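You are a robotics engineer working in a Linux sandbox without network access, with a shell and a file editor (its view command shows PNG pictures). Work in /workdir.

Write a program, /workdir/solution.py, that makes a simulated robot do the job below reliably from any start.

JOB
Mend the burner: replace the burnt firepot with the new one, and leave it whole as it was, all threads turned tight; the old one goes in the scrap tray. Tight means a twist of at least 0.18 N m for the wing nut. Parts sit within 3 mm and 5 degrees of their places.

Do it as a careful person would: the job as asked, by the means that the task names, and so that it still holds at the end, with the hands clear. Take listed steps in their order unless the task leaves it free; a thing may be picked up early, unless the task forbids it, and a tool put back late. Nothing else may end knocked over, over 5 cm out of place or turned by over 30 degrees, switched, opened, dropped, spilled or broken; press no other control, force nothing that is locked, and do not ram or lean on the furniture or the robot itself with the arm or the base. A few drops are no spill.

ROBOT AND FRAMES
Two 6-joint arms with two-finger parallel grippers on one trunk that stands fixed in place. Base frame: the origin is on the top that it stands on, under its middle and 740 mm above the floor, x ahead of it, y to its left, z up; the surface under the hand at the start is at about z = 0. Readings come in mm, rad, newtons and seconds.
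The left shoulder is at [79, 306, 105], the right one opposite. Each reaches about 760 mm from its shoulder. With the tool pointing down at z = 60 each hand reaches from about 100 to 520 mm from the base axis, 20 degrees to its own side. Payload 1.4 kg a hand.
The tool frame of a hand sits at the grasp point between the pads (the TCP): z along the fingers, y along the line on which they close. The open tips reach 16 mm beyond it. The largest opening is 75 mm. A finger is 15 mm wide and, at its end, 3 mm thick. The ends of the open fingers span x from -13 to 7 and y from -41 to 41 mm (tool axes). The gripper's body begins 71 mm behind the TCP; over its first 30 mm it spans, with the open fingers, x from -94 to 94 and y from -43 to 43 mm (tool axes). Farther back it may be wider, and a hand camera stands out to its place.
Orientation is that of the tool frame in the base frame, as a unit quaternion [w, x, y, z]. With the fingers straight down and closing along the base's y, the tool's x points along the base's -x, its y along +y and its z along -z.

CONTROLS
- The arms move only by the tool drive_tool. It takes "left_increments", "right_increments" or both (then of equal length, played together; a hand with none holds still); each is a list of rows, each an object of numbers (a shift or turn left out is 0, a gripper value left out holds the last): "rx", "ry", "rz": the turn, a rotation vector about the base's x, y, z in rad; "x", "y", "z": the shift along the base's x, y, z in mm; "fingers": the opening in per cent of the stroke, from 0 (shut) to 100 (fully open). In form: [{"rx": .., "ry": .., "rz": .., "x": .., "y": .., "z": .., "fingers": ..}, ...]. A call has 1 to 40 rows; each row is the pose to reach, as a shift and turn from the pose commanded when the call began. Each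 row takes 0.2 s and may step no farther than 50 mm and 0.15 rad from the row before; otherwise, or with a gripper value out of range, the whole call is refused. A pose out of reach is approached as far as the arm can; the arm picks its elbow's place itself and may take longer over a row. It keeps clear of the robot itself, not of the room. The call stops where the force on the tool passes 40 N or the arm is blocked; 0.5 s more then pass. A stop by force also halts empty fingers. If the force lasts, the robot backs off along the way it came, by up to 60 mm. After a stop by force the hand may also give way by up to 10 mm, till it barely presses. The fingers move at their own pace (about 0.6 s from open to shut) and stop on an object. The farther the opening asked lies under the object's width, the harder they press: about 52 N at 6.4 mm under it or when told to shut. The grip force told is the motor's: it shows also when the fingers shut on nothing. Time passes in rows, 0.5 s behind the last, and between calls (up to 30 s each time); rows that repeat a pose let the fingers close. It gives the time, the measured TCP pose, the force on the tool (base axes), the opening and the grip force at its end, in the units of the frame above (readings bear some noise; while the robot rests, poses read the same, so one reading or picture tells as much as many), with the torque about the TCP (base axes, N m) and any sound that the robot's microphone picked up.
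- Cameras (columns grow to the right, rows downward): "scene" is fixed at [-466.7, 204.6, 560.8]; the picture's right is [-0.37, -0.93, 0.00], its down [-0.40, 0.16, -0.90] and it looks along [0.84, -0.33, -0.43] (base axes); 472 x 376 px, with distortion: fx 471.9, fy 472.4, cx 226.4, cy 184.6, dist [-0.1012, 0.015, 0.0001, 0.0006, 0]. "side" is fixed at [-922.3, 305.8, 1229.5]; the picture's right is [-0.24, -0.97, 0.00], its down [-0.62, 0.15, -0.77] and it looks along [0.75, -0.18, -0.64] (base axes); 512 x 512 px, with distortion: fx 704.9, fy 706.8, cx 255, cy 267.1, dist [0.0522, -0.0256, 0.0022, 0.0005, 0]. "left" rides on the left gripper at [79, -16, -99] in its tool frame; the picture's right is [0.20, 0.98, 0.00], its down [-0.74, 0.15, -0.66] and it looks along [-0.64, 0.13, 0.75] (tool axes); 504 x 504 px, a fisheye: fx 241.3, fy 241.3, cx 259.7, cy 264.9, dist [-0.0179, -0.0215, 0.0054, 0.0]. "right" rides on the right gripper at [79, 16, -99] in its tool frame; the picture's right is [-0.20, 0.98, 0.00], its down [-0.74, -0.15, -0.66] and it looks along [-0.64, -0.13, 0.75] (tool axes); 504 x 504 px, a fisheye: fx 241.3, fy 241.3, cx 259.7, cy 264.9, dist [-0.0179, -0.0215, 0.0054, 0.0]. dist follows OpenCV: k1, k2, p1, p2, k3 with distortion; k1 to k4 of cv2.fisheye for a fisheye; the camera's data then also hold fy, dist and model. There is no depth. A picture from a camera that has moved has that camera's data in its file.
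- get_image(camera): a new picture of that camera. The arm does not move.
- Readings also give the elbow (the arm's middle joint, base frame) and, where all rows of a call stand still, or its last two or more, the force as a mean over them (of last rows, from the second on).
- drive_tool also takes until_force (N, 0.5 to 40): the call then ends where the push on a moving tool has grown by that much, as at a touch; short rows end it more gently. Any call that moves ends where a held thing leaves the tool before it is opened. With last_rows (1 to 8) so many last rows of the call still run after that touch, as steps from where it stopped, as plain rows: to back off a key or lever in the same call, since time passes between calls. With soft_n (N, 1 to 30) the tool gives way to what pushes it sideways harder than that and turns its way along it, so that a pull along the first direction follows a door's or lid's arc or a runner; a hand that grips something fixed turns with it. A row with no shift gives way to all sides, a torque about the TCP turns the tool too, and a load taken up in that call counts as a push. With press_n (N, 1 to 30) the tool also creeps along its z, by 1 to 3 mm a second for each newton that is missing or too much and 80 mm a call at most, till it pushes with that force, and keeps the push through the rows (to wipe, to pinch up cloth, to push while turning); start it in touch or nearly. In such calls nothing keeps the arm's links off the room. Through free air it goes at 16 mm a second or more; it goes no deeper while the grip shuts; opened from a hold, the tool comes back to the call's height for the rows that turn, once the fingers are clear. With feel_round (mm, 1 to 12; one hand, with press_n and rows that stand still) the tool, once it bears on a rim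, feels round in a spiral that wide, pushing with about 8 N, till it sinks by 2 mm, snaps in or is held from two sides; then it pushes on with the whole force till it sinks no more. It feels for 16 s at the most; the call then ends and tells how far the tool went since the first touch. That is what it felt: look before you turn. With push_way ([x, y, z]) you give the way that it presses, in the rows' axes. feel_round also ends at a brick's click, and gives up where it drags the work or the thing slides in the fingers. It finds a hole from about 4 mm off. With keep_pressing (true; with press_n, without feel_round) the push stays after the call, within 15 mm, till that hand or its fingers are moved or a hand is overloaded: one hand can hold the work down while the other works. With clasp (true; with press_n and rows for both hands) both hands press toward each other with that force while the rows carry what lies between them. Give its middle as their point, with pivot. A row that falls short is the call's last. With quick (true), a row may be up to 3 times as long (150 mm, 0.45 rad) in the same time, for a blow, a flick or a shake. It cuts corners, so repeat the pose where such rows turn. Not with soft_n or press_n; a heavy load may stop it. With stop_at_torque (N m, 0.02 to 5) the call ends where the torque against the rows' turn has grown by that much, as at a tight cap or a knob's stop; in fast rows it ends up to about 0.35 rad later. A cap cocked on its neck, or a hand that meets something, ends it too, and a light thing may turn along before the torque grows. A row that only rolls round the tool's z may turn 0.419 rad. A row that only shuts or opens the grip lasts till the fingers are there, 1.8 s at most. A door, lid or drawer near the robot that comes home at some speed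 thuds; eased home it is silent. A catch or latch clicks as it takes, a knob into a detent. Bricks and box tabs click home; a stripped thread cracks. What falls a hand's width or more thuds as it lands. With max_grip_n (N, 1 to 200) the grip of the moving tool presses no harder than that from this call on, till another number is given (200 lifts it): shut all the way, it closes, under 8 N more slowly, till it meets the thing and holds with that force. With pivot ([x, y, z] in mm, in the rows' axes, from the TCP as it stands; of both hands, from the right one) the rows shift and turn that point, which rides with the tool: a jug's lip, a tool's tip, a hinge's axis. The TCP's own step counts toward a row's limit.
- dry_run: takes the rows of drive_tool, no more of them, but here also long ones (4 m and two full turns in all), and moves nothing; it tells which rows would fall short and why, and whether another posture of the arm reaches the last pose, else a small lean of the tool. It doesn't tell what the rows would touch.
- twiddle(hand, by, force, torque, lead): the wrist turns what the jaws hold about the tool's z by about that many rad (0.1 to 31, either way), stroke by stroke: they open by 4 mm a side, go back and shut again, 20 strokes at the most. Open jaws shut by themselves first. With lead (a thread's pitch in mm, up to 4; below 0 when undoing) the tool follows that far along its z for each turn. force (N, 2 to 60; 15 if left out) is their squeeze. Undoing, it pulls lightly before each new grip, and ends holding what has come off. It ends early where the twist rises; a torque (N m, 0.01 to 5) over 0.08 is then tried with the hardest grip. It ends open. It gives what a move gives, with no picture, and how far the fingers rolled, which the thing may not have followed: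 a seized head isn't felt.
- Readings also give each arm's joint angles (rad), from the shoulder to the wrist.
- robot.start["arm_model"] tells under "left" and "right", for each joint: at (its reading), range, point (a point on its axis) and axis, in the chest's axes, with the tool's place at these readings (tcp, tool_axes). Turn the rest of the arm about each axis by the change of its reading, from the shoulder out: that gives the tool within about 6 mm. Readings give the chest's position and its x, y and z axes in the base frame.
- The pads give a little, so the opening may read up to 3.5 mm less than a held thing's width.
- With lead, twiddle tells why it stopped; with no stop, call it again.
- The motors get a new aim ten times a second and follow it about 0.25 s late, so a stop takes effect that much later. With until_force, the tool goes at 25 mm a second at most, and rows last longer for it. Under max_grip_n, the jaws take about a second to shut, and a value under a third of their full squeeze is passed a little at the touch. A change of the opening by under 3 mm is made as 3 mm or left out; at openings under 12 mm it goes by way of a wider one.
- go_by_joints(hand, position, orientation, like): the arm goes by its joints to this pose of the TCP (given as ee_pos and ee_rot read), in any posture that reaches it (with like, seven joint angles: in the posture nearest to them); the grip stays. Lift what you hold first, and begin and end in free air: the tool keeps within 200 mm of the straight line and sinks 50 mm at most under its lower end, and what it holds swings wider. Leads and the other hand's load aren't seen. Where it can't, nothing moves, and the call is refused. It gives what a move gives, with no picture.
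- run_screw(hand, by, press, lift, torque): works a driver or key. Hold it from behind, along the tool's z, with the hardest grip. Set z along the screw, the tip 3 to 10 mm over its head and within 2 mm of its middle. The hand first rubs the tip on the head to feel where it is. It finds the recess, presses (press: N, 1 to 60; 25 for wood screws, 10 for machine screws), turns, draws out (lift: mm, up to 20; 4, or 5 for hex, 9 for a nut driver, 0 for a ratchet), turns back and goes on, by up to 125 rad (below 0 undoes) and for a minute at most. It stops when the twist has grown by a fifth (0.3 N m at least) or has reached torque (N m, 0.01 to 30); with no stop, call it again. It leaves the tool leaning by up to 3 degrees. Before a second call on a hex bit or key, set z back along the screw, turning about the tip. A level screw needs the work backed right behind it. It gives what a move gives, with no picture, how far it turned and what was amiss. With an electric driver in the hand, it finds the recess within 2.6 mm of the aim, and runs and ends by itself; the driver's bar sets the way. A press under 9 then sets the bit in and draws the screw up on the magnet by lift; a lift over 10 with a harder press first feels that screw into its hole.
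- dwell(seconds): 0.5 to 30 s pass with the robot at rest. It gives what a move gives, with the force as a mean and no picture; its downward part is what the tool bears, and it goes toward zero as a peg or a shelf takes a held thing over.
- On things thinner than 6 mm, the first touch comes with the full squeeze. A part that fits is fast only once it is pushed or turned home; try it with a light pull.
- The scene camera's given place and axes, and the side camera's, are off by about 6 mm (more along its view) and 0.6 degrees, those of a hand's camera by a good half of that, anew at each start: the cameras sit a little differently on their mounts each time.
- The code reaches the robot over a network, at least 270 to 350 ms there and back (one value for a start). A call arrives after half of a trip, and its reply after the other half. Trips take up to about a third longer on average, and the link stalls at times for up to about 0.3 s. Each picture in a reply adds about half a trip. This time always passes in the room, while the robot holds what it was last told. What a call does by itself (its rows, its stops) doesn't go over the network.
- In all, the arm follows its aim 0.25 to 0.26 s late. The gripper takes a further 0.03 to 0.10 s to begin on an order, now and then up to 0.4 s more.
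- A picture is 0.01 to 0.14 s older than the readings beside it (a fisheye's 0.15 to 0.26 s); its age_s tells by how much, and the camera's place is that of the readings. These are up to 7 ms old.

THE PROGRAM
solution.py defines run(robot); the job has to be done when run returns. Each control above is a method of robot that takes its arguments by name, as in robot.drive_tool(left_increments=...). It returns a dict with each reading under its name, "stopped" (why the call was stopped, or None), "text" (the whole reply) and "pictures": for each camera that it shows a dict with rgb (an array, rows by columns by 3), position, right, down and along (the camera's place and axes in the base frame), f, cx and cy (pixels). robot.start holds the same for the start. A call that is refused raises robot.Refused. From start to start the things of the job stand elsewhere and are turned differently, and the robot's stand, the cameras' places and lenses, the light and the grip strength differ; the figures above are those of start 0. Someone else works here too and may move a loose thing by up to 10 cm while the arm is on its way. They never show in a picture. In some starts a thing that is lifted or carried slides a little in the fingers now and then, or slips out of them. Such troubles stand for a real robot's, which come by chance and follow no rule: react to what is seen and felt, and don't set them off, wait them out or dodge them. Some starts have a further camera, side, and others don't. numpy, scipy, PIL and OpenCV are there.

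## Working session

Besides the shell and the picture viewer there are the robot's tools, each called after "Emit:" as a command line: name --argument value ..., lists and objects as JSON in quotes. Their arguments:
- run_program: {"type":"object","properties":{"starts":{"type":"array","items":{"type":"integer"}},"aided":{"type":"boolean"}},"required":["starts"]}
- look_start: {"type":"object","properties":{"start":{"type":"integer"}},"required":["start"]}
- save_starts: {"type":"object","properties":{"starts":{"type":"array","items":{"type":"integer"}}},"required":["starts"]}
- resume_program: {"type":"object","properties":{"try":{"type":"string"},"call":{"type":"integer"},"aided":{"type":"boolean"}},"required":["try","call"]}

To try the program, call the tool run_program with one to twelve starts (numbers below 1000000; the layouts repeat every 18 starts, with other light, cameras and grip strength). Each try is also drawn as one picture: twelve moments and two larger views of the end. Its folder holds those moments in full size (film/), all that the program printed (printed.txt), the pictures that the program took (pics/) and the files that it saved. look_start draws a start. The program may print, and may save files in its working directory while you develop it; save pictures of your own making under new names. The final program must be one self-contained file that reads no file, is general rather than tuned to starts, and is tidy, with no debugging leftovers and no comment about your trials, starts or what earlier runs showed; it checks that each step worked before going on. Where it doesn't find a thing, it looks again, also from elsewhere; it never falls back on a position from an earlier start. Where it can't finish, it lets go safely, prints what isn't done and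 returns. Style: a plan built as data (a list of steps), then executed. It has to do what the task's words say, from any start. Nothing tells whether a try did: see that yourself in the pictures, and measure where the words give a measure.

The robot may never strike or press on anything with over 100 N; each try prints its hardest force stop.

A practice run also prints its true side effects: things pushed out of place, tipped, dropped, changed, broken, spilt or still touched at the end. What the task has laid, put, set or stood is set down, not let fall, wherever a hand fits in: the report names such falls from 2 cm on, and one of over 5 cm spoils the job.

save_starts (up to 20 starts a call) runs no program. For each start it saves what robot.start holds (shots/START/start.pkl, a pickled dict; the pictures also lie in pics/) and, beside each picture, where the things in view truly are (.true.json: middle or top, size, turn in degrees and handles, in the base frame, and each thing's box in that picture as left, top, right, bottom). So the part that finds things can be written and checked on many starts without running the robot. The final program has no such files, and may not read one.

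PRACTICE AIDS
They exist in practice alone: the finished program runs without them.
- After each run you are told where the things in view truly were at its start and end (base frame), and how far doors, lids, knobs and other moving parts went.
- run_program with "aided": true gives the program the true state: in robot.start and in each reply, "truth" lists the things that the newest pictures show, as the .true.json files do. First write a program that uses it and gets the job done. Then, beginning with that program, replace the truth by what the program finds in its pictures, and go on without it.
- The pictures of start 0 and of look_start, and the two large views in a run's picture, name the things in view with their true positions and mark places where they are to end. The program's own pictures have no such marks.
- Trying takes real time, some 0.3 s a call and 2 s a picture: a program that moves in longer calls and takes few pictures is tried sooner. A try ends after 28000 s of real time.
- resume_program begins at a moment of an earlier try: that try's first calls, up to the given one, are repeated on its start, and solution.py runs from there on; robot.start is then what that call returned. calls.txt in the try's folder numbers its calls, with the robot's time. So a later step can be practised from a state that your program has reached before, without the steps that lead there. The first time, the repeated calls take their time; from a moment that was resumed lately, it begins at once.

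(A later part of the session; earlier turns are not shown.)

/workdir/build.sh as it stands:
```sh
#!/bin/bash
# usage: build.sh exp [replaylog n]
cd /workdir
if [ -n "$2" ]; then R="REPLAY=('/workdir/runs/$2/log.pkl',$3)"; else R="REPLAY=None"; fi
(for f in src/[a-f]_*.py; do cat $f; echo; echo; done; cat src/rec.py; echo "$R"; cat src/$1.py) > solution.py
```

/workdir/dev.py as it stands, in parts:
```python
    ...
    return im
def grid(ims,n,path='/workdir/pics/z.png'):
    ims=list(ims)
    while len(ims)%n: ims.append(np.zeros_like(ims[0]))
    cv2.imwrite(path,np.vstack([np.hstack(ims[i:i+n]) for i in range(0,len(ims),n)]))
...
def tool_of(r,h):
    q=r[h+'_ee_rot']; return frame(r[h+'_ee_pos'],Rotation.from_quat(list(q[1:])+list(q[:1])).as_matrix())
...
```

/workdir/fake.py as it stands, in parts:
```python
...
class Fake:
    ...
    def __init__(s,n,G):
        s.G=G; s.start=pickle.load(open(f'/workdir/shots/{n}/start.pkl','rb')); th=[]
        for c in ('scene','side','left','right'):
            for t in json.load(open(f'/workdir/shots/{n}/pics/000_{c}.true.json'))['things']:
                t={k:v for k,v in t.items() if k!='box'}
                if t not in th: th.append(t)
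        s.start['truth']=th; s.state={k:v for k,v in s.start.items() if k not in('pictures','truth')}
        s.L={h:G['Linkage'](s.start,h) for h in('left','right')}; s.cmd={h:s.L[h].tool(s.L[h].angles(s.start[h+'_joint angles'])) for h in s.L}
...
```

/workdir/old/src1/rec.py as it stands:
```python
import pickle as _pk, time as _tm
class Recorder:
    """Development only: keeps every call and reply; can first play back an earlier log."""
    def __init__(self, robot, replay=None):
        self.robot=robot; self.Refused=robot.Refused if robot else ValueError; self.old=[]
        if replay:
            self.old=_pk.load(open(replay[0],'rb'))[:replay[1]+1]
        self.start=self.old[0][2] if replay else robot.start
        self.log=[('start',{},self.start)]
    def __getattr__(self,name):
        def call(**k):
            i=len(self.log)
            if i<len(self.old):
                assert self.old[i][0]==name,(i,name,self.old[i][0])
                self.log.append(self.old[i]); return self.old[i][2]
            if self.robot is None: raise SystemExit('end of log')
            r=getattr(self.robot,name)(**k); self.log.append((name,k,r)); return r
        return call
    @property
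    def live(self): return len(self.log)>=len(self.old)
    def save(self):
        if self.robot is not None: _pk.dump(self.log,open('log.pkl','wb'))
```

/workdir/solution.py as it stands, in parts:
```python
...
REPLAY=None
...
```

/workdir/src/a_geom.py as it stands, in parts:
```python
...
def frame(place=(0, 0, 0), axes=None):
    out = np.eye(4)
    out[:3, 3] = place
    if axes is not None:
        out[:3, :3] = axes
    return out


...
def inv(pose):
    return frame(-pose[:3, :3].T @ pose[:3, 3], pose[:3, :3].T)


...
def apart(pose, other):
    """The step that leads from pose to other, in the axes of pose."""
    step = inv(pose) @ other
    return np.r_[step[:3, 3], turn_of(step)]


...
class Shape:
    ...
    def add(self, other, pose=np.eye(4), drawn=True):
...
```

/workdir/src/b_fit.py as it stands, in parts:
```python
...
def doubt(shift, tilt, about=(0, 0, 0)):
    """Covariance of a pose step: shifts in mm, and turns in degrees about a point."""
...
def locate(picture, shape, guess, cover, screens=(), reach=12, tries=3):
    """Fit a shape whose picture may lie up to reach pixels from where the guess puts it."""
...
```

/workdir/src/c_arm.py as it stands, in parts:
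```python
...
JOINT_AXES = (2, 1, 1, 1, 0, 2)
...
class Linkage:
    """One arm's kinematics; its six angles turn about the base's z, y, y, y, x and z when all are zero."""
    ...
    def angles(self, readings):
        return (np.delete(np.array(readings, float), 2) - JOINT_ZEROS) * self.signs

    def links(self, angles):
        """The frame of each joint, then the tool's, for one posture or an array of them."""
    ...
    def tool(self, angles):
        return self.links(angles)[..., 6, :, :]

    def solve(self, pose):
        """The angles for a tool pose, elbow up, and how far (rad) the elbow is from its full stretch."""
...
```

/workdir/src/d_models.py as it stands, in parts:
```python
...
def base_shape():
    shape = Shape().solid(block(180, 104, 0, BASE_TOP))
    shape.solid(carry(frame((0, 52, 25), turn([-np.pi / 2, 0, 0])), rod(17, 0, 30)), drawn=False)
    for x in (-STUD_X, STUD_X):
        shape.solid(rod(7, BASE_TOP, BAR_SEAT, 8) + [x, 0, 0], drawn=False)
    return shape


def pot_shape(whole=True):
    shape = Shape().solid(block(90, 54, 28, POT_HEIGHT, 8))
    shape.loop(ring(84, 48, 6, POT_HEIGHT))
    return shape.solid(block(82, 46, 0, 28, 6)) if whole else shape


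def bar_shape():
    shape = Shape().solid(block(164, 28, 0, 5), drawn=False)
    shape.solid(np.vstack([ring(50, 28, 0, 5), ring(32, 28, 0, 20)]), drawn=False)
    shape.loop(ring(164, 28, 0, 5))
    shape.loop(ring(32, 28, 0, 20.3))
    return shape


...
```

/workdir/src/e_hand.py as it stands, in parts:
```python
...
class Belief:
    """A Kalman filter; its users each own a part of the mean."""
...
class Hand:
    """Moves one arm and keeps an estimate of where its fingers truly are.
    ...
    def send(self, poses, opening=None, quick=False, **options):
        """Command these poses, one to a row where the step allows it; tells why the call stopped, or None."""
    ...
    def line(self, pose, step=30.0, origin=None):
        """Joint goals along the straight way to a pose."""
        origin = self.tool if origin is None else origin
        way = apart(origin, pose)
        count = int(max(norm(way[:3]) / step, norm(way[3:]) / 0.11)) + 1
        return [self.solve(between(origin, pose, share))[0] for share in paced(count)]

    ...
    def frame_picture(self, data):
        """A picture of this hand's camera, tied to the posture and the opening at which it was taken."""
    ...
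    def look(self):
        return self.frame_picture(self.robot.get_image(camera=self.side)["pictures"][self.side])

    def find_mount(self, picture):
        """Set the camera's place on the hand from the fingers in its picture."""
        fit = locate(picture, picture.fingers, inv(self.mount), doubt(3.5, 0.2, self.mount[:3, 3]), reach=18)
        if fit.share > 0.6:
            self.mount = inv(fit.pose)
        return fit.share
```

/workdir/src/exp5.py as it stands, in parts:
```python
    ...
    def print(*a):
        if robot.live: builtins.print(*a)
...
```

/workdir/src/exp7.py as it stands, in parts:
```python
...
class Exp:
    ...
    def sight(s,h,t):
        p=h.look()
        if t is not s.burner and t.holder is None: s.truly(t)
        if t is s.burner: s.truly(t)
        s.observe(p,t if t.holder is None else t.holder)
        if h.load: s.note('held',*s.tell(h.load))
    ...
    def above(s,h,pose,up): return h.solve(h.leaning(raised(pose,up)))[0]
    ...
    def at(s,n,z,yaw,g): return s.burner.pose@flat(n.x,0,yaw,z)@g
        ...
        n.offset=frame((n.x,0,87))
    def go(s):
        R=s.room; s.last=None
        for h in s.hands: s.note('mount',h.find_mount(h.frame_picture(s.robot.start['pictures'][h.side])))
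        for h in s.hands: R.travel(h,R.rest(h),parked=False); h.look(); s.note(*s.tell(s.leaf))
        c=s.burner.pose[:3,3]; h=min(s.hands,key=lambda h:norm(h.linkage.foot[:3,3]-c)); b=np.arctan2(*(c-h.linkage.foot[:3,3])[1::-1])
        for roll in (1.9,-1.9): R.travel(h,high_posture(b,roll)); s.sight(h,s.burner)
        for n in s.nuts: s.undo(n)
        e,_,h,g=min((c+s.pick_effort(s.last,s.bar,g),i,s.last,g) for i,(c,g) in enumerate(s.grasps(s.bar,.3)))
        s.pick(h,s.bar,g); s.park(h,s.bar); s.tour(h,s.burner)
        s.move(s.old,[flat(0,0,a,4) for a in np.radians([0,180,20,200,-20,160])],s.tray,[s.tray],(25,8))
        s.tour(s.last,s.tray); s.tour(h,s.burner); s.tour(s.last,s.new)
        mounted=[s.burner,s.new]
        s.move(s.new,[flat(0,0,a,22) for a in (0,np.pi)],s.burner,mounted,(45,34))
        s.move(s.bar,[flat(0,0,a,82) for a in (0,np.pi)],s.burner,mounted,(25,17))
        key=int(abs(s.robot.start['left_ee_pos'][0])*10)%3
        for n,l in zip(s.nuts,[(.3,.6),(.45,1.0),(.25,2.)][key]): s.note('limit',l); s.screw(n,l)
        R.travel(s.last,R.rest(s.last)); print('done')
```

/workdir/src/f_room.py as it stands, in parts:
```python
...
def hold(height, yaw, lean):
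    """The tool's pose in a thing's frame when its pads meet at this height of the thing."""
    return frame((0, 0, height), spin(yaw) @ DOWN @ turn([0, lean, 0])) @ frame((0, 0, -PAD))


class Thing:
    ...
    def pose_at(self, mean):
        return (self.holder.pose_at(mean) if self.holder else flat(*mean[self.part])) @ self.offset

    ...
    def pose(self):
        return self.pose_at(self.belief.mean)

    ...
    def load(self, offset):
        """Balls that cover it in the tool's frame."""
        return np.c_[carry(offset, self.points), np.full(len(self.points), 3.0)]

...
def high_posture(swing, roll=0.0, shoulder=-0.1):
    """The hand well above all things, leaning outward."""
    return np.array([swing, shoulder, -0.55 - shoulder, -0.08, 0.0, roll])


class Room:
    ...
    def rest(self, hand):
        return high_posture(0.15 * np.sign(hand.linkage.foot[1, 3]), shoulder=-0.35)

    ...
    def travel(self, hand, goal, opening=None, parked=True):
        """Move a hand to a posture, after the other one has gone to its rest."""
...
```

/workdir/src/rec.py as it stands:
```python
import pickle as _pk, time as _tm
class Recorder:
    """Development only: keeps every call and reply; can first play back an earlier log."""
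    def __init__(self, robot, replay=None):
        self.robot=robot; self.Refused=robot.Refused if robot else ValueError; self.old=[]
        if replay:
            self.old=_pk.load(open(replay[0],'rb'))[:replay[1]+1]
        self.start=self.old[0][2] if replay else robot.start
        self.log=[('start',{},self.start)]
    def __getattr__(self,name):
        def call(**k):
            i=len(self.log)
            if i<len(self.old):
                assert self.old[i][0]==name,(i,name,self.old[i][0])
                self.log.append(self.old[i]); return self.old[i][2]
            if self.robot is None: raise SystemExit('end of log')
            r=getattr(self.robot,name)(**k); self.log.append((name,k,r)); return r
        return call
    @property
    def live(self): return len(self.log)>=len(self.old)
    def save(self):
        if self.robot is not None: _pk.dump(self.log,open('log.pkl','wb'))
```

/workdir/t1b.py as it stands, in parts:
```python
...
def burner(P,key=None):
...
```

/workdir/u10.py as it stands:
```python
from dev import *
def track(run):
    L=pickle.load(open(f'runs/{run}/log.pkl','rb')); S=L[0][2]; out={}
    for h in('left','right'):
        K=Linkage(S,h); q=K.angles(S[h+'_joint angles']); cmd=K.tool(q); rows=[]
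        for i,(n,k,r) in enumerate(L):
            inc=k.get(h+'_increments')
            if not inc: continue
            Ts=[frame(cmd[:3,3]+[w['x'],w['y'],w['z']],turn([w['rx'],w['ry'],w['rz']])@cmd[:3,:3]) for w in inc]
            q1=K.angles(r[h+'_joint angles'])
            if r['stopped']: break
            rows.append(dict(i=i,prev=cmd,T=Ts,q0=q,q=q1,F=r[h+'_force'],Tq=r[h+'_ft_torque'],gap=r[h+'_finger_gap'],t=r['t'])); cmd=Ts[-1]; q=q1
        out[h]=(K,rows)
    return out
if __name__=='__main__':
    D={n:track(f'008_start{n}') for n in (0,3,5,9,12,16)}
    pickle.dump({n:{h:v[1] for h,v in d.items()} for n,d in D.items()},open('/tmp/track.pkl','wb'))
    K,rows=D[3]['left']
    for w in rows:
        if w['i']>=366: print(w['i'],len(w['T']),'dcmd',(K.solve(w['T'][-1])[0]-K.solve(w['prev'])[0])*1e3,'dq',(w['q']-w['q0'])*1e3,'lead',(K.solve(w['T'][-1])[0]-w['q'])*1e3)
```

```bash
cd /workdir && cat > u11.py <<'E'
from u10 import *
import matplotlib; matplotlib.use('Agg'); import matplotlib.pyplot as plt
D=pickle.load(open('/tmp/track.pkl','rb'))
fig,ax=plt.subplots(3,6,figsize=(19,10))
for row,(n,h) in enumerate(((3,'left'),(3,'right'),(12,'right'))):
    K=Linkage(pickle.load(open(f'shots/{n}/start.pkl','rb')),h); rows=D[n][h]; X=[];Y=[];Q=[]
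    for w in rows:
        Ls=K.links(w['q']); p=Ls[6,:3,3]; a=np.array([Ls[j,:3,JOINT_AXES[j]] for j in range(6)])
        tau=np.einsum('ji,i->j',np.cross(a,(p-Ls[:6,:3,3])/1e3),w['F'])+a@w['Tq']
        X.append(K.solve(w['T'][-1])[0]-w['q']); Y.append(tau); Q.append(w['q']-w['q0'])
    X,Y,Q=map(np.array,(X,Y,Q))
    for j in range(6):
        ax[row,j].scatter(X[:,j]*1e3,Y[:,j],c=np.clip(Q[:,j]*1e3,-10,10),cmap='coolwarm',s=12); ax[row,j].set_xlim(-35,35); ax[row,j].grid()
plt.tight_layout(); plt.savefig('pics/z.png',dpi=80)
E
python u11.py
```

```text
Traceback (most recent call last):
  File "/workdir/u11.py", line 2, in <module>
    import matplotlib; matplotlib.use('Agg'); import matplotlib.pyplot as plt
    ^^^^^^^^^^^^^^^^^
ModuleNotFoundError: No module named 'matplotlib'
```

View /workdir/pics/z.png

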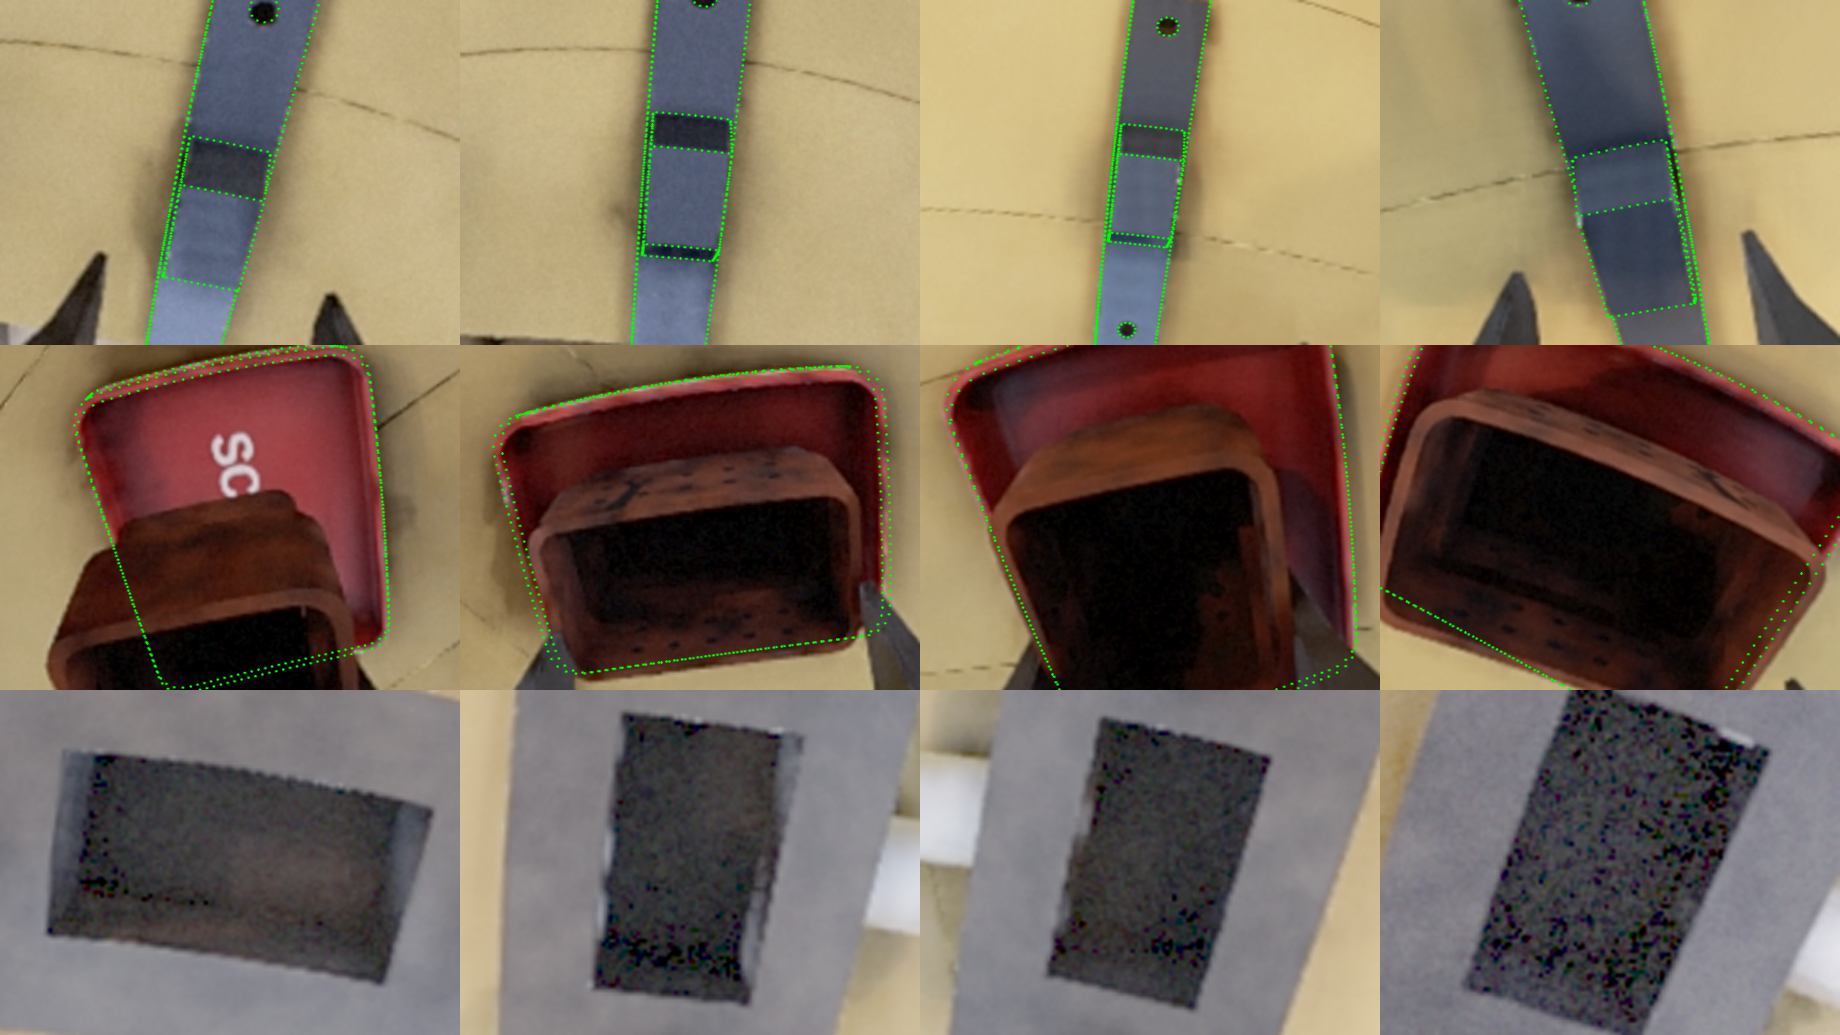

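```bash
cd /workdir && cat >> dev.py <<'E'
def scatter(x,y,c=None,xl=None,yl=None,w=250,h=230,title=''):
    im=np.full((h,w,3),255,np.uint8); xl=xl or (np.min(x),np.max(x)); yl=yl or (np.min(y),np.max(y))
    X=lambda v:int(np.clip((v-xl[0])/(xl[1]-xl[0]+1e-9),0,1)*(w-11)+5); Y=lambda v:int((1-np.clip((v-yl[0])/(yl[1]-yl[0]+1e-9),0,1))*(h-21)+15)
    cv2.line(im,(X(0),0),(X(0),h),(200,)*3); cv2.line(im,(0,Y(0)),(w,Y(0)),(200,)*3); cv2.rectangle(im,(0,0),(w-1,h-1),(0,0,0))
    for a,b,k in zip(x,y,np.zeros(len(x)) if c is None else np.clip(c,-1,1)): cv2.circle(im,(X(a),Y(b)),2,(int(255*max(-k,0)),int(160*(1-abs(k))),int(255*max(k,0))),-1)
    cv2.putText(im,'%s x%.3g..%.3g y%.2g..%.2g'%(title,*xl,*yl),(3,11),0,.36,(0,0,0)); return im
E
cat > u11.py <<'E'
from u10 import *
D=pickle.load(open('/tmp/track.pkl','rb')); ims=[]
for row,(n,h) in enumerate(((3,'left'),(3,'right'),(12,'right'))):
    K=Linkage(pickle.load(open(f'shots/{n}/start.pkl','rb')),h); rows=D[n][h]; X=[];Y=[];Q=[]
    for w in rows:
        Ls=K.links(w['q']); p=Ls[6,:3,3]; a=np.array([Ls[j,:3,JOINT_AXES[j]] for j in range(6)])
        tau=np.einsum('ji,i->j',np.cross(a,(p-Ls[:6,:3,3])/1e3),w['F'])+a@w['Tq']
        X.append(K.solve(w['T'][-1])[0]-w['q']); Y.append(tau); Q.append(w['q']-w['q0'])
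    X,Y,Q=map(np.array,(X,Y,Q))
    ims+=[scatter(X[:,j]*1e3,Y[:,j],Q[:,j]*1e2,(-35,35),title='J%d'%(j+1)) for j in range(6)]
grid(ims,6)
E
python u11.py
```

```text
(no output)
```

View /workdir/pics/z.png

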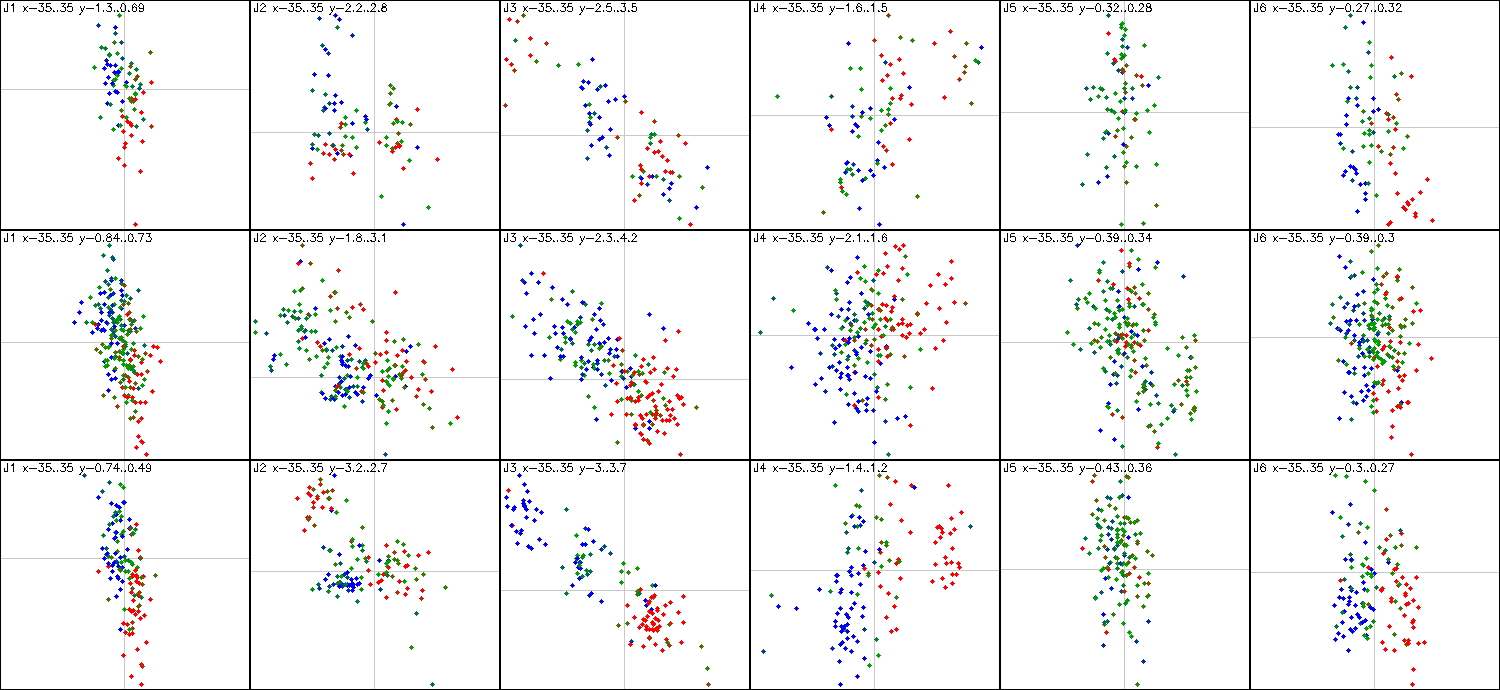

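```bash
cd /workdir && cat > u12.py <<'E'
from dev import *
L=pickle.load(open('runs/008_start3/log.pkl','rb')); h='left'; K=Linkage(L[0][2],h); E=[]
for i,(n,k,r) in enumerate(L):
    if k.get(h+'_increments'):
        q=K.angles(r[h+'_joint angles']); e=apart(K.tool(q),tool_of(r,h)); E.append(e*[1,1,1,1e3,1e3,1e3])
        if i>376: print(i,E[-1],(K.solve(tool_of(r,h))[0]-q)*1e3)
print(np.mean(E,0),np.std(E,0)); print(L[380][2]['text'][-900:]); print(L[380][2].keys())
E
python u12.py
```

```text
377 [-0.2  -0.19  0.06  0.19  0.28 -2.08] [ 0.64  0.4  -0.19 -0.32 -0.34  1.45]
378 [ 0.34  0.32  0.05 -2.03  1.12  1.08] [-0.46  0.81 -0.7   2.05 -0.77 -0.7 ]
379 [-0.04 -0.24 -0.04  0.39  0.13  0.76] [ 0.09  0.72 -1.09  0.01 -0.2  -0.83]
380 [-0.27  0.06 -0.37  0.52  0.54 -0.72] [ 1.15 -0.69 -0.35  0.67 -0.69 -0.41]
381 [-0.07 -0.03 -0.22 -0.44  0.31  0.58] [ 0.31  0.64 -1.68  1.54 -0.26 -0.91]
382 [-0.01 -0.04 -0.3   0.16 -1.   -0.78] [-0.39 -0.4  -0.86  0.93  0.99  1.18]
383 [-0.41  0.12  0.26 -0.53 -0.76 -0.92] [-0.8   0.25  0.51 -1.39 -0.67  1.74]
384 [-0.06 -0.15 -0.27 -0.54 -0.52 -0.11] [ 0.04 -1.13  0.35  0.19 -0.47  0.09]
[ 0.04  0.04 -0.11 -0.3   0.05  0.01] [0.29 0.26 0.25 1.19 1.04 1.11]
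t: 723.6
left_ee_pos: [264.5, 3.9, 116.5]
left_ee_rot: [-0.008, -0.289, 0.956, -0.04]
left_force: [-0.4, 1.9, 0.1]
left_ft_torque: [-0.02, 0.06, 0.02]
left_finger_gap: 13.3
left_grasp_force: 59.6
left_joint angles: [0.824, 0.29, 0.0, 1.536, 1.251, 1.522, 1.412]
left_elbow: [124.9, 230.2, 357.8]
right_ee_pos: [266.5, -328.9, 320.8]
right_ee_rot: [0.322, 0.071, 0.944, -0.022]
right_force: [0.7, 0.8, 0.2]
right_ft_torque: [0.01, -0.02, -0.02]
right_finger_gap: 53.6
right_grasp_force: 0.1
right_joint angles: [-0.14, -0.365, 0.0, 1.344, 1.503, 1.574, 0.01]
right_elbow: [-13.1, -289.9, 352.0]
left joints allow a turn about the tool's z of: [3.665, -0.524]
chest position: [0.2, -0.0, 104.9]
chest axes: [[1.0, 0.0, 0.0], [0.0, 1.0, 0.0], [0.0, 0.0, 1.0]]
dict_keys(['stopped', 'text', 't', 'left_ee_pos', 'left_ee_rot', 'left_force', 'left_ft_torque', 'left_finger_gap', 'left_grasp_force', 'left_joint angles', 'left_elbow', 'right_ee_pos', 'right_ee_rot', 'right_force', 'right_ft_torque', 'right_finger_gap', 'right_grasp_force', 'right_joint angles', 'right_elbow', "left joints allow a turn about the tool's z of", 'chest position', 'chest axes', 'truth', 'pictures'])
```

```bash
cd /workdir && cat > src/exp8.py <<'E'
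def run(robot):
    robot=Recorder(robot,REPLAY); h=Hand(robot,'right',Belief()); K=h.linkage; q0=h.angles.copy(); out=[]
    def go(tag,ds):
        h.send(list(K.tool(q0+np.array(ds)*1e-3*np.ones((1,6)) if np.ndim(ds)==2 else q0+np.array(ds)[:,None]*1e-3*np.ones(6))))
        out.append((tag,ds[-1],(h.angles-q0)*1e3))
    go('a',[-10,-20,-30,-30])
    for d in list(range(-27,16,3))+list(range(12,-28,-3)): go('step',[d])
    robot.dwell(seconds=3); go('same',[-27])
    for d in (15,-27,15,-27): go('jump',[d])
    for a,b in ((-27,15),(15,-27),(-27,15),(15,-27)): go('ramp',list(np.linspace(a,b,9)[1:]))
    for c in (0,5,-5,10,0): go('dither',[c+a*(-1)**k for k,a in enumerate(np.linspace(30,0,13))])
    for c in (0,5,-5,10,0): go('dither2',[c+a*(-1)**(k//2) for k,a in enumerate(np.linspace(25,0,17))])
    open('notes.txt','w').write('\n'.join('%s %d %s'%(t,d,np.round(q).astype(int)) for t,d,q in out)); robot.save()
E
./build.sh exp8
```

```text
(no output)
```

Emit:
run_program --starts '[3,12]' --aided true

```text
start 3: the program ran to its end; ended at 98 s after 50 calls; force stops 0; side effects: none; picture: runs/009_start3/film.png
truly, at the start (base frame, mm): burner base middle [313.0, -40.0, 48.0], turned -64.0 degrees; new firepot middle [312.0, -230.0, 30.0], turned 135.0 degrees; baffle bar middle [300.0, -46.0, 92.0], turned -64.0 degrees; wing nut middle [270.0, 15.0, 98.0], turned -64.0 degrees; wing nut middle [330.0, -107.0, 98.0], turned -64.0 degrees; burnt firepot middle [300.0, -46.0, 52.0], turned -64.0 degrees; scrap tray top [467.0, -332.0, 4.0], turned 51.0 degrees; scrap tray middle [467.0, -332.0, 11.0], turned 51.0 degrees; white tile shard middle [127.0, 480.0, 9.0], turned -136.0 degrees; leaflet middle [444.0, 139.0, 133.0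], turned -47.0 degrees
truly, at the end (base frame, mm): burner base middle [313.0, -40.0, 48.0], turned -64.0 degrees; new firepot middle [312.0, -230.0, 30.0], turned 135.0 degrees; baffle bar middle [300.0, -46.0, 92.0], turned -64.0 degrees; wing nut middle [270.0, 15.0, 98.0], turned -64.0 degrees; wing nut middle [330.0, -107.0, 98.0], turned -64.0 degrees; burnt firepot middle [300.0, -46.0, 52.0], turned -64.0 degrees; scrap tray top [467.0, -332.0, 4.0], turned 51.0 degrees; scrap tray middle [467.0, -332.0, 11.0], turned 51.0 degrees; white tile shard middle [127.0, 480.0, 9.0], turned -136.0 degrees; leaflet middle [444.0, 139.0, 133.0], turned -47.0 degrees

start 12: the program ran to its end; ended at 97 s after 50 calls; force stops 0; side effects: none; picture: runs/009_start12/film.png
truly, at the start (base frame, mm): burner base middle [304.0, -141.0, 48.0], turned -79.0 degrees; new firepot middle [226.0, -433.0, 30.0], turned -127.0 degrees; baffle bar middle [289.0, -144.0, 92.0], turned -79.0 degrees; wing nut middle [276.0, -77.0, 98.0], turned -79.0 degrees; wing nut middle [303.0, -211.0, 98.0], turned -79.0 degrees; burnt firepot middle [289.0, -144.0, 52.0], turned -79.0 degrees; scrap tray top [477.0, -562.0, 4.0], turned -16.0 degrees; leaflet middle [650.0, -256.0, 133.0], turned -79.0 degrees; scrap tray middle [477.0, -562.0, 11.0], turned -16.0 degrees; white tile shard middle [680.0, 250.0, 9.0], turned 179.0 degrees
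truly, at the end (base frame, mm): burner base middle [304.0, -141.0, 48.0], turned -79.0 degrees; new firepot middle [226.0, -433.0, 30.0], turned -127.0 degrees; baffle bar middle [289.0, -144.0, 92.0], turned -79.0 degrees; wing nut middle [276.0, -77.0, 98.0], turned -79.0 degrees; wing nut middle [303.0, -211.0, 98.0], turned -79.0 degrees; burnt firepot middle [289.0, -144.0, 52.0], turned -79.0 degrees; scrap tray top [477.0, -562.0, 4.0], turned -16.0 degrees; leaflet middle [650.0, -256.0, 133.0], turned -79.0 degrees; scrap tray middle [477.0, -562.0, 11.0], turned -16.0 degrees; white tile shard middle [680.0, 250.0, 9.0], turned 179.0 degrees
```

```bash
cd /workdir && paste runs/009_start3/notes.txt runs/009_start12/notes.txt | expand -t 46
```

```text
a -30 [-26 -19 -21 -27 -24 -23]               a -30 [-26 -21 -11 -31 -23 -23]
step -27 [-25 -19 -21 -27 -22 -25]            step -27 [-26 -21 -13 -31 -21 -21]
step -24 [-25 -19 -21 -27 -22 -25]            step -24 [-25 -21 -14 -28 -23 -21]
step -21 [-21 -19 -19 -25 -22 -23]            step -21 [-21 -21 -14 -28 -21 -21]
step -18 [-21 -18 -19 -21 -22 -23]            step -18 [-21 -21 -14 -26 -21 -20]
step -15 [-19 -18 -19 -13 -17 -18]            step -15 [-19 -19 -14 -19 -18 -20]
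step -12 [-14 -18 -19  -9 -15 -14]            step -12 [-14 -19 -14 -18 -19 -16]
step -9 [-14 -18 -14 -11 -10 -14]             step -9 [-12 -16 -14 -11 -18 -16]
step -6 [-11 -16  -7 -11 -10 -11]             step -6 [-11 -16 -14  -7 -11  -7]
step -3 [ -6 -12  -7  -6  -8  -7]             step -3 [ -9 -12 -13  -5 -11  -7]
step 0 [ -6 -11  -4  -6  -1   1]              step 0 [ -4  -9 -13  -4  -9  -4]
step 3 [-2 -7 -2  0 -1  0]                    step 3 [  0  -3 -11   2  -7  -4]
step 6 [ 1 -4  0  0 -1  3]                    step 6 [ 1  2 -7  5 -4  0]
step 9 [3 2 0 5 7 3]                          step 9 [5 2 5 7 2 7]
step 12 [7 3 7 5 7 5]                         step 12 [5 2 7 7 7 8]
step 15 [12  3 12  8  7  8]                   step 15 [10  4  7 10  7 12]
step 12 [10  7 12 14  7 10]                   step 12 [10  4  7 12  7 12]
step 9 [10  7 10 14  9  8]                    step 9 [ 7  5  7 10  7 12]
step 6 [ 7  7 10 12  9  7]                    step 6 [ 7  4  7 10  5 10]
step 3 [ 7  7 10 12  7  7]                    step 3 [ 5  4  7 10  5  8]
step 0 [ 5  7 10  7  7  7]                    step 0 [3 4 5 3 3 7]
step -3 [ 0  7 -2  5  6  3]                   step -3 [-4  4  5  3  3  3]
step -6 [-2  7 -4  3 -1 -2]                   step -6 [-4  4  1  0  2  5]
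step -9 [-2  3 -4 -2 -3 -2]                   step -9 [-7  4 -2 -2 -2  0]
step -12 [-7  0 -4 -6 -5 -6]                  step -12 [-11   0  -2  -7  -4  -6]
step -15 [-11  -2 -11  -6  -7  -9]            step -15 [-12  -5  -4  -9  -7  -6]
step -18 [-14  -4 -14  -7  -8 -14]            step -18 [-16  -5  -6 -12  -9  -9]
step -21 [-18  -9 -16 -14 -15 -16]            step -21 [-18 -10 -11 -16 -14 -13]
step -24 [-18 -14 -19 -20 -17 -21]            step -24 [-21 -10 -16 -16 -18 -16]
step -27 [-21 -16 -21 -21 -19 -25]            step -27 [-25 -14 -21 -19 -19 -20]
same -27 [-21 -16 -21 -21 -19 -25]            same -27 [-25 -14 -21 -19 -19 -20]
jump 15 [ 8  2  2 15 13  7]                   jump 15 [10 -7 10  9  9  7]
jump -27 [-25 -11 -21 -16 -22 -18]            jump -27 [-25 -10 -16 -19 -21 -21]
jump 15 [ 8  3 -2 15  9  8]                   jump 15 [15  4  0 14  5  5]
jump -27 [-21 -12 -23 -16 -24 -20]            jump -27 [-23 -16 -13 -21 -19 -16]
ramp 15 [ 8  2 12  7 11 10]                   ramp 15 [12 -3 17  3  9 10]
ramp -27 [-19 -16 -16 -21 -26 -21]            ramp -27 [-25 -12 -16 -19 -16 -20]
ramp 15 [12  2 10  7  6  3]                   ramp 15 [ 8  0 15  2  9 12]
ramp -27 [-21 -14 -21 -21 -22 -21]            ramp -27 [-23 -10 -21 -19 -21 -20]
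dither 0 [-2  3 -2  0  2  1]                  dither 0 [-4  0 -7  3  0  3]
dither 5 [8 9 2 7 6 3]                        dither 5 [ 3  5 10  2  5  7]
dither -5 [-4 -2 -2 -6 -3 -6]                 dither -5 [-4 -5  3 -7 -9 -6]
dither 10 [10 10 10 12 11 12]                 dither 10 [10  9 19  9  7 12]
dither 0 [ 0 -2  2  1  2  0]                  dither 0 [-2  0  0 -2 -2  1]
dither2 0 [0 0 2 0 2 3]                       dither2 0 [-2 -2  5  2 -2  1]
dither2 5 [7 5 2 7 6 5]                       dither2 5 [3 4 8 3 3 5]
dither2 -5 [-4 -5 -4 -9 -3 -2]                dither2 -5 [-9 -3 -4 -2 -4 -6]
dither2 10 [ 8 16  5 14 11 10]                dither2 10 [12 11 17  9  9 12]
dither2 0 [0 2 3 1 0 0]                       dither2 0 [ 3 -2  5 -2 -2 -4]
```

```bash
cd /workdir && python - <<'E'
s=open('src/exp7.py').read()
s=s[:s.index('    def go(s):')]+'''    def go(s):
        R=s.room; s.last=None
        for h in s.hands: h.find_mount(h.frame_picture(s.robot.start['pictures'][h.side]))
        for h in s.hands: R.travel(h,R.rest(h),parked=False)
        h=s.hands[1]; c=s.burner.pose[:3,3]; b=np.arctan2(*(c-h.linkage.foot[:3,3])[1::-1])
        for roll in (1.9,-1.9): R.travel(h,high_posture(b,roll)); s.sight(h,s.burner)
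        n=s.nuts[1]; n.x=68; g=hold(n.gz,0,0)
        P=max([s.at(n,87,a,g) for a in (0,np.pi)],key=lambda P:h.solve(P)[1])
        R.travel(h,s.above(h,P,50)); s.sight(h,s.burner); s.sight(h,s.burner)
        K=h.linkage; q0=K.solve(h.command)[0]; out=[]; shape=base_shape().add(pot_shape(False),frame((0,0,22))).add(bar_shape(),frame((0,0,82)))
        def go(tag,ds):
            h.send(list(K.tool(q0+np.array(ds)[:,None]*1e-3*np.array([1,1,1,-1,1,1])))); p=h.look()
            guess=inv(p.pose_at(s.belief.mean))@s.burner.pose
            f=locate(p,shape,guess,doubt(4,1.5),[(p.fingers,inv(h.mount),1.5)])
            out.append((tag,ds[-1],h.angles,h.solve(s.burner.pose@inv(f.pose)@inv(h.mount))[0],q0,f.share,f.cover))
        go('a',[-10,-20,-24,-24])
        for d in list(range(-21,16,3))+list(range(12,-22,-3)): go('step',[d])
        for d in (-21,-21,-21,15,15,15,-21,15): go('jump',[d])
        for c in (0,5,-5,0): go('dither',[c+a*(-1)**k for k,a in enumerate(np.linspace(25,0,13))])
        _pk.dump(out,open('out.pkl','wb'))
'''
open('src/exp9.py','w').write(s)
E
./build.sh exp9
```

```text
(no output)
```

Emit:
run_program --starts '[9,12]' --aided true

```text
start 9: the program ran to its end; ended at 107 s after 85 calls; force stops 0; side effects: none; picture: runs/010_start9/film.png
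truly, at the start (base frame, mm): burner base middle [268.0, -122.0, 48.0], turned -96.0 degrees; new firepot middle [499.0, -327.0, 30.0], turned 51.0 degrees; baffle bar middle [253.0, -120.0, 92.0], turned -96.0 degrees; wing nut middle [260.0, -52.0, 98.0], turned -96.0 degrees; wing nut middle [246.0, -188.0, 98.0], turned -96.0 degrees; burnt firepot middle [253.0, -120.0, 52.0], turned -96.0 degrees; scrap tray top [300.0, -335.0, 4.0], turned -76.0 degrees; scrap tray middle [300.0, -335.0, 11.0], turned -76.0 degrees; white tile shard middle [680.0, 250.0, 9.0], turned 179.0 degrees; leaflet middle [709.0, -159.0, 133.0], turned -96.0 degrees
truly, at the end (base frame, mm): burner base middle [268.0, -122.0, 48.0], turned -96.0 degrees; new firepot middle [499.0, -327.0, 30.0], turned 51.0 degrees; baffle bar middle [253.0, -120.0, 92.0], turned -96.0 degrees; wing nut middle [260.0, -52.0, 98.0], turned -96.0 degrees; wing nut middle [246.0, -188.0, 98.0], turned -96.0 degrees; burnt firepot middle [253.0, -120.0, 52.0], turned -96.0 degrees; scrap tray top [300.0, -335.0, 4.0], turned -76.0 degrees; scrap tray middle [300.0, -335.0, 11.0], turned -76.0 degrees

start 12: the program ran to its end; ended at 110 s after 85 calls; force stops 0; side effects: none; picture: runs/010_start12/film.png
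truly, at the start (base frame, mm): burner base middle [304.0, -141.0, 48.0], turned -79.0 degrees; new firepot middle [226.0, -433.0, 30.0], turned -127.0 degrees; baffle bar middle [289.0, -144.0, 92.0], turned -79.0 degrees; wing nut middle [276.0, -77.0, 98.0], turned -79.0 degrees; wing nut middle [303.0, -211.0, 98.0], turned -79.0 degrees; burnt firepot middle [289.0, -144.0, 52.0], turned -79.0 degrees; scrap tray top [477.0, -562.0, 4.0], turned -16.0 degrees; leaflet middle [650.0, -256.0, 133.0], turned -79.0 degrees; scrap tray middle [477.0, -562.0, 11.0], turned -16.0 degrees; white tile shard middle [680.0, 250.0, 9.0], turned 179.0 degrees
truly, at the end (base frame, mm): burner base middle [304.0, -141.0, 48.0], turned -79.0 degrees; new firepot middle [226.0, -433.0, 30.0], turned -127.0 degrees; baffle bar middle [289.0, -144.0, 92.0], turned -79.0 degrees; wing nut middle [276.0, -77.0, 98.0], turned -79.0 degrees; wing nut middle [303.0, -211.0, 98.0], turned -79.0 degrees; burnt firepot middle [289.0, -144.0, 52.0], turned -79.0 degrees; scrap tray top [477.0, -562.0, 4.0], turned -16.0 degrees; leaflet middle [650.0, -256.0, 133.0], turned -79.0 degrees; scrap tray middle [477.0, -562.0, 11.0], turned -16.0 degrees
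```

```bash
cd /workdir && cat > u13.py <<'E'
from dev import *
ims=[]
for n in (9,12):
    o=pickle.load(open(f'runs/010_start{n}/out.pkl','rb')); q0=o[0][4]; d=np.array([x[1] for x in o]); R=(np.array([x[2] for x in o])-q0)*1e3; V=(np.array([x[3] for x in o])-q0)*1e3
    if n==9:
        for x,r,v in zip(o,R,V): print(x[0],x[1],np.round(r).astype(int),np.round(v,1))
    t=np.arange(len(o))
    for j in range(6): ims.append(scatter(np.r_[t,t],np.r_[R[:,j],V[:,j]],np.r_[t*0+1,t*0-1],yl=(-30,30),w=300,h=330,title='J%d'%(j+1)))
    print('std V-R',np.std(V-R,0))
grid(ims,6)
E
python u13.py
```

```text
a -24 [-21  -8 -19  20 -19 -18] [-19.  -11.  -14.8  14.5 -17.8 -17.3]
step -21 [-17  -9 -19  20 -20 -19] [-21.4 -11.8 -16.3  15.4 -17.7 -17.2]
step -18 [-19  -9 -19  18 -19 -19] [-20.8 -12.8 -15.   14.2 -18.3 -17.6]
step -15 [-15  -9 -19  18 -19 -19] [-21.  -12.3 -15.8  14.9 -18.1 -17.6]
step -12 [-15  -9 -19  18 -13 -18] [-21.1 -11.9 -16.1  15.  -14.1 -13.6]
step -9 [-15  -9 -16  15 -10  -9] [-17.   -8.6 -15.3  14.  -13.7 -10.8]
step -6 [-14  -9 -12  13  -8  -9] [-17.9 -10.5  -8.6   8.9  -9.8  -8.1]
step -3 [-12  -2 -11  11  -6  -4] [-15.7  -3.5 -10.5  10.3  -7.2  -0.7]
step 0 [ -3  -2 -11  10  -6  -4] [-8.7 -3.6 -9.2  8.1 -7.8 -1.9]
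step 3 [-1  1 -9  8 -5 -2] [-6.7 -2.1 -6.3  5.3 -6.1 -1. ]
step 6 [ 4  5 -5  4 -1  2] [-2.2  2.5 -3.9  1.4 -2.9  4. ]
step 9 [ 6  6 -2  1  1  2] [-0.1  2.9  1.4 -2.9 -1.1  5.3]
step 12 [11  8  3 -3  2  7] [ 4.8  5.3  5.8 -5.5  1.2  9.1]
step 15 [14 12  5 -6  7 10] [10.9  9.8  6.6 -8.7  3.5 11.2]
step 12 [14 12  5 -4  7 10] [10.4 10.5  6.1 -8.4  4.1 11.9]
step 9 [11 12  5 -6  9 12] [10.7  9.7  6.9 -8.9  7.1 13.6]
step 6 [ 9 12  5 -4  9 10] [11.3 10.2  6.5 -8.6  6.6 12.4]
step 3 [ 9 12  3 -4  6 10] [ 9.2 13.7  2.7 -5.4  4.  12.3]
step 0 [ 7 12  3 -3  2  3] [ 7.7 11.   5.7 -7.9  2.1  6.2]
step -3 [ 4 12  2  3  2  3] [ 2.8 10.4  4.3 -3.7  3.2  6.6]
step -6 [-3  6  0  3  2  0] [-2.5  5.5  1.7 -3.1  1.2  0.5]
step -9 [-8  6 -7  8  1  0] [-8.5  4.1 -4.3  2.2  1.6  2.8]
step -12 [ -8  -1 -11  11  -8 -11] [-8.5 -1.6 -7.2  6.1 -7.4 -9. ]
step -15 [ -8  -1 -11  11 -10 -12] [ -6.5  -1.   -8.3   6.7 -10.9 -11.9]
step -18 [-15  -8 -12  15 -12 -12] [-13.4  -8.5  -8.7   8.2 -12.6 -12. ]
step -21 [-17  -8 -14  17 -13 -12] [-16.7  -8.6 -11.1  11.7 -11.2 -10.1]
jump -21 [-17  -8 -19  18 -17 -16] [-15.9  -8.4 -17.4  14.9 -15.3 -14.4]
jump -21 [-17  -8 -19  18 -17 -16] [-15.   -8.4 -17.6  14.9 -16.1 -16.1]
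jump -21 [-17  -8 -19  20 -17 -16] [-16.7  -9.3 -17.1  14.6 -15.  -13.7]
jump 15 [11 10  0 -3  9  5] [ 5.9  8.2  2.3 -5.1  5.5  6.1]
jump 15 [11 10  2 -3  9  5] [ 5.4  9.6  1.5 -4.2  6.2  7.1]
jump 15 [11 10  2 -3  9  5] [ 6.   9.5  1.6 -4.   5.9  6.7]
jump -21 [-19  -2 -18  20 -13 -12] [-16.8  -2.6 -15.1  13.7 -12.4 -10.8]
jump 15 [11 12  3 -8  9  7] [ 4.4 12.   4.5 -9.5 10.7 15.6]
dither 0.0 [2 5 2 1 1 0] [ 0.1  2.4  5.2 -3.   0.   0.6]
dither 5.0 [ 6 10  2 -3  4  3] [ 2.3  8.8  4.1 -5.8  4.4  7. ]
dither -5.0 [-5 -1 -5  6 -6 -5] [-5.  -1.6 -4.   3.1 -9.  -5.8]
dither 0.0 [-1  6  0  3  1  0] [-2.5  7.4  0.2 -0.6  0.2  1.6]
std V-R [2.93 1.26 1.2  1.65 1.73 1.68]
std V-R [2.3  1.17 1.37 1.45 1.86 1.49]
```

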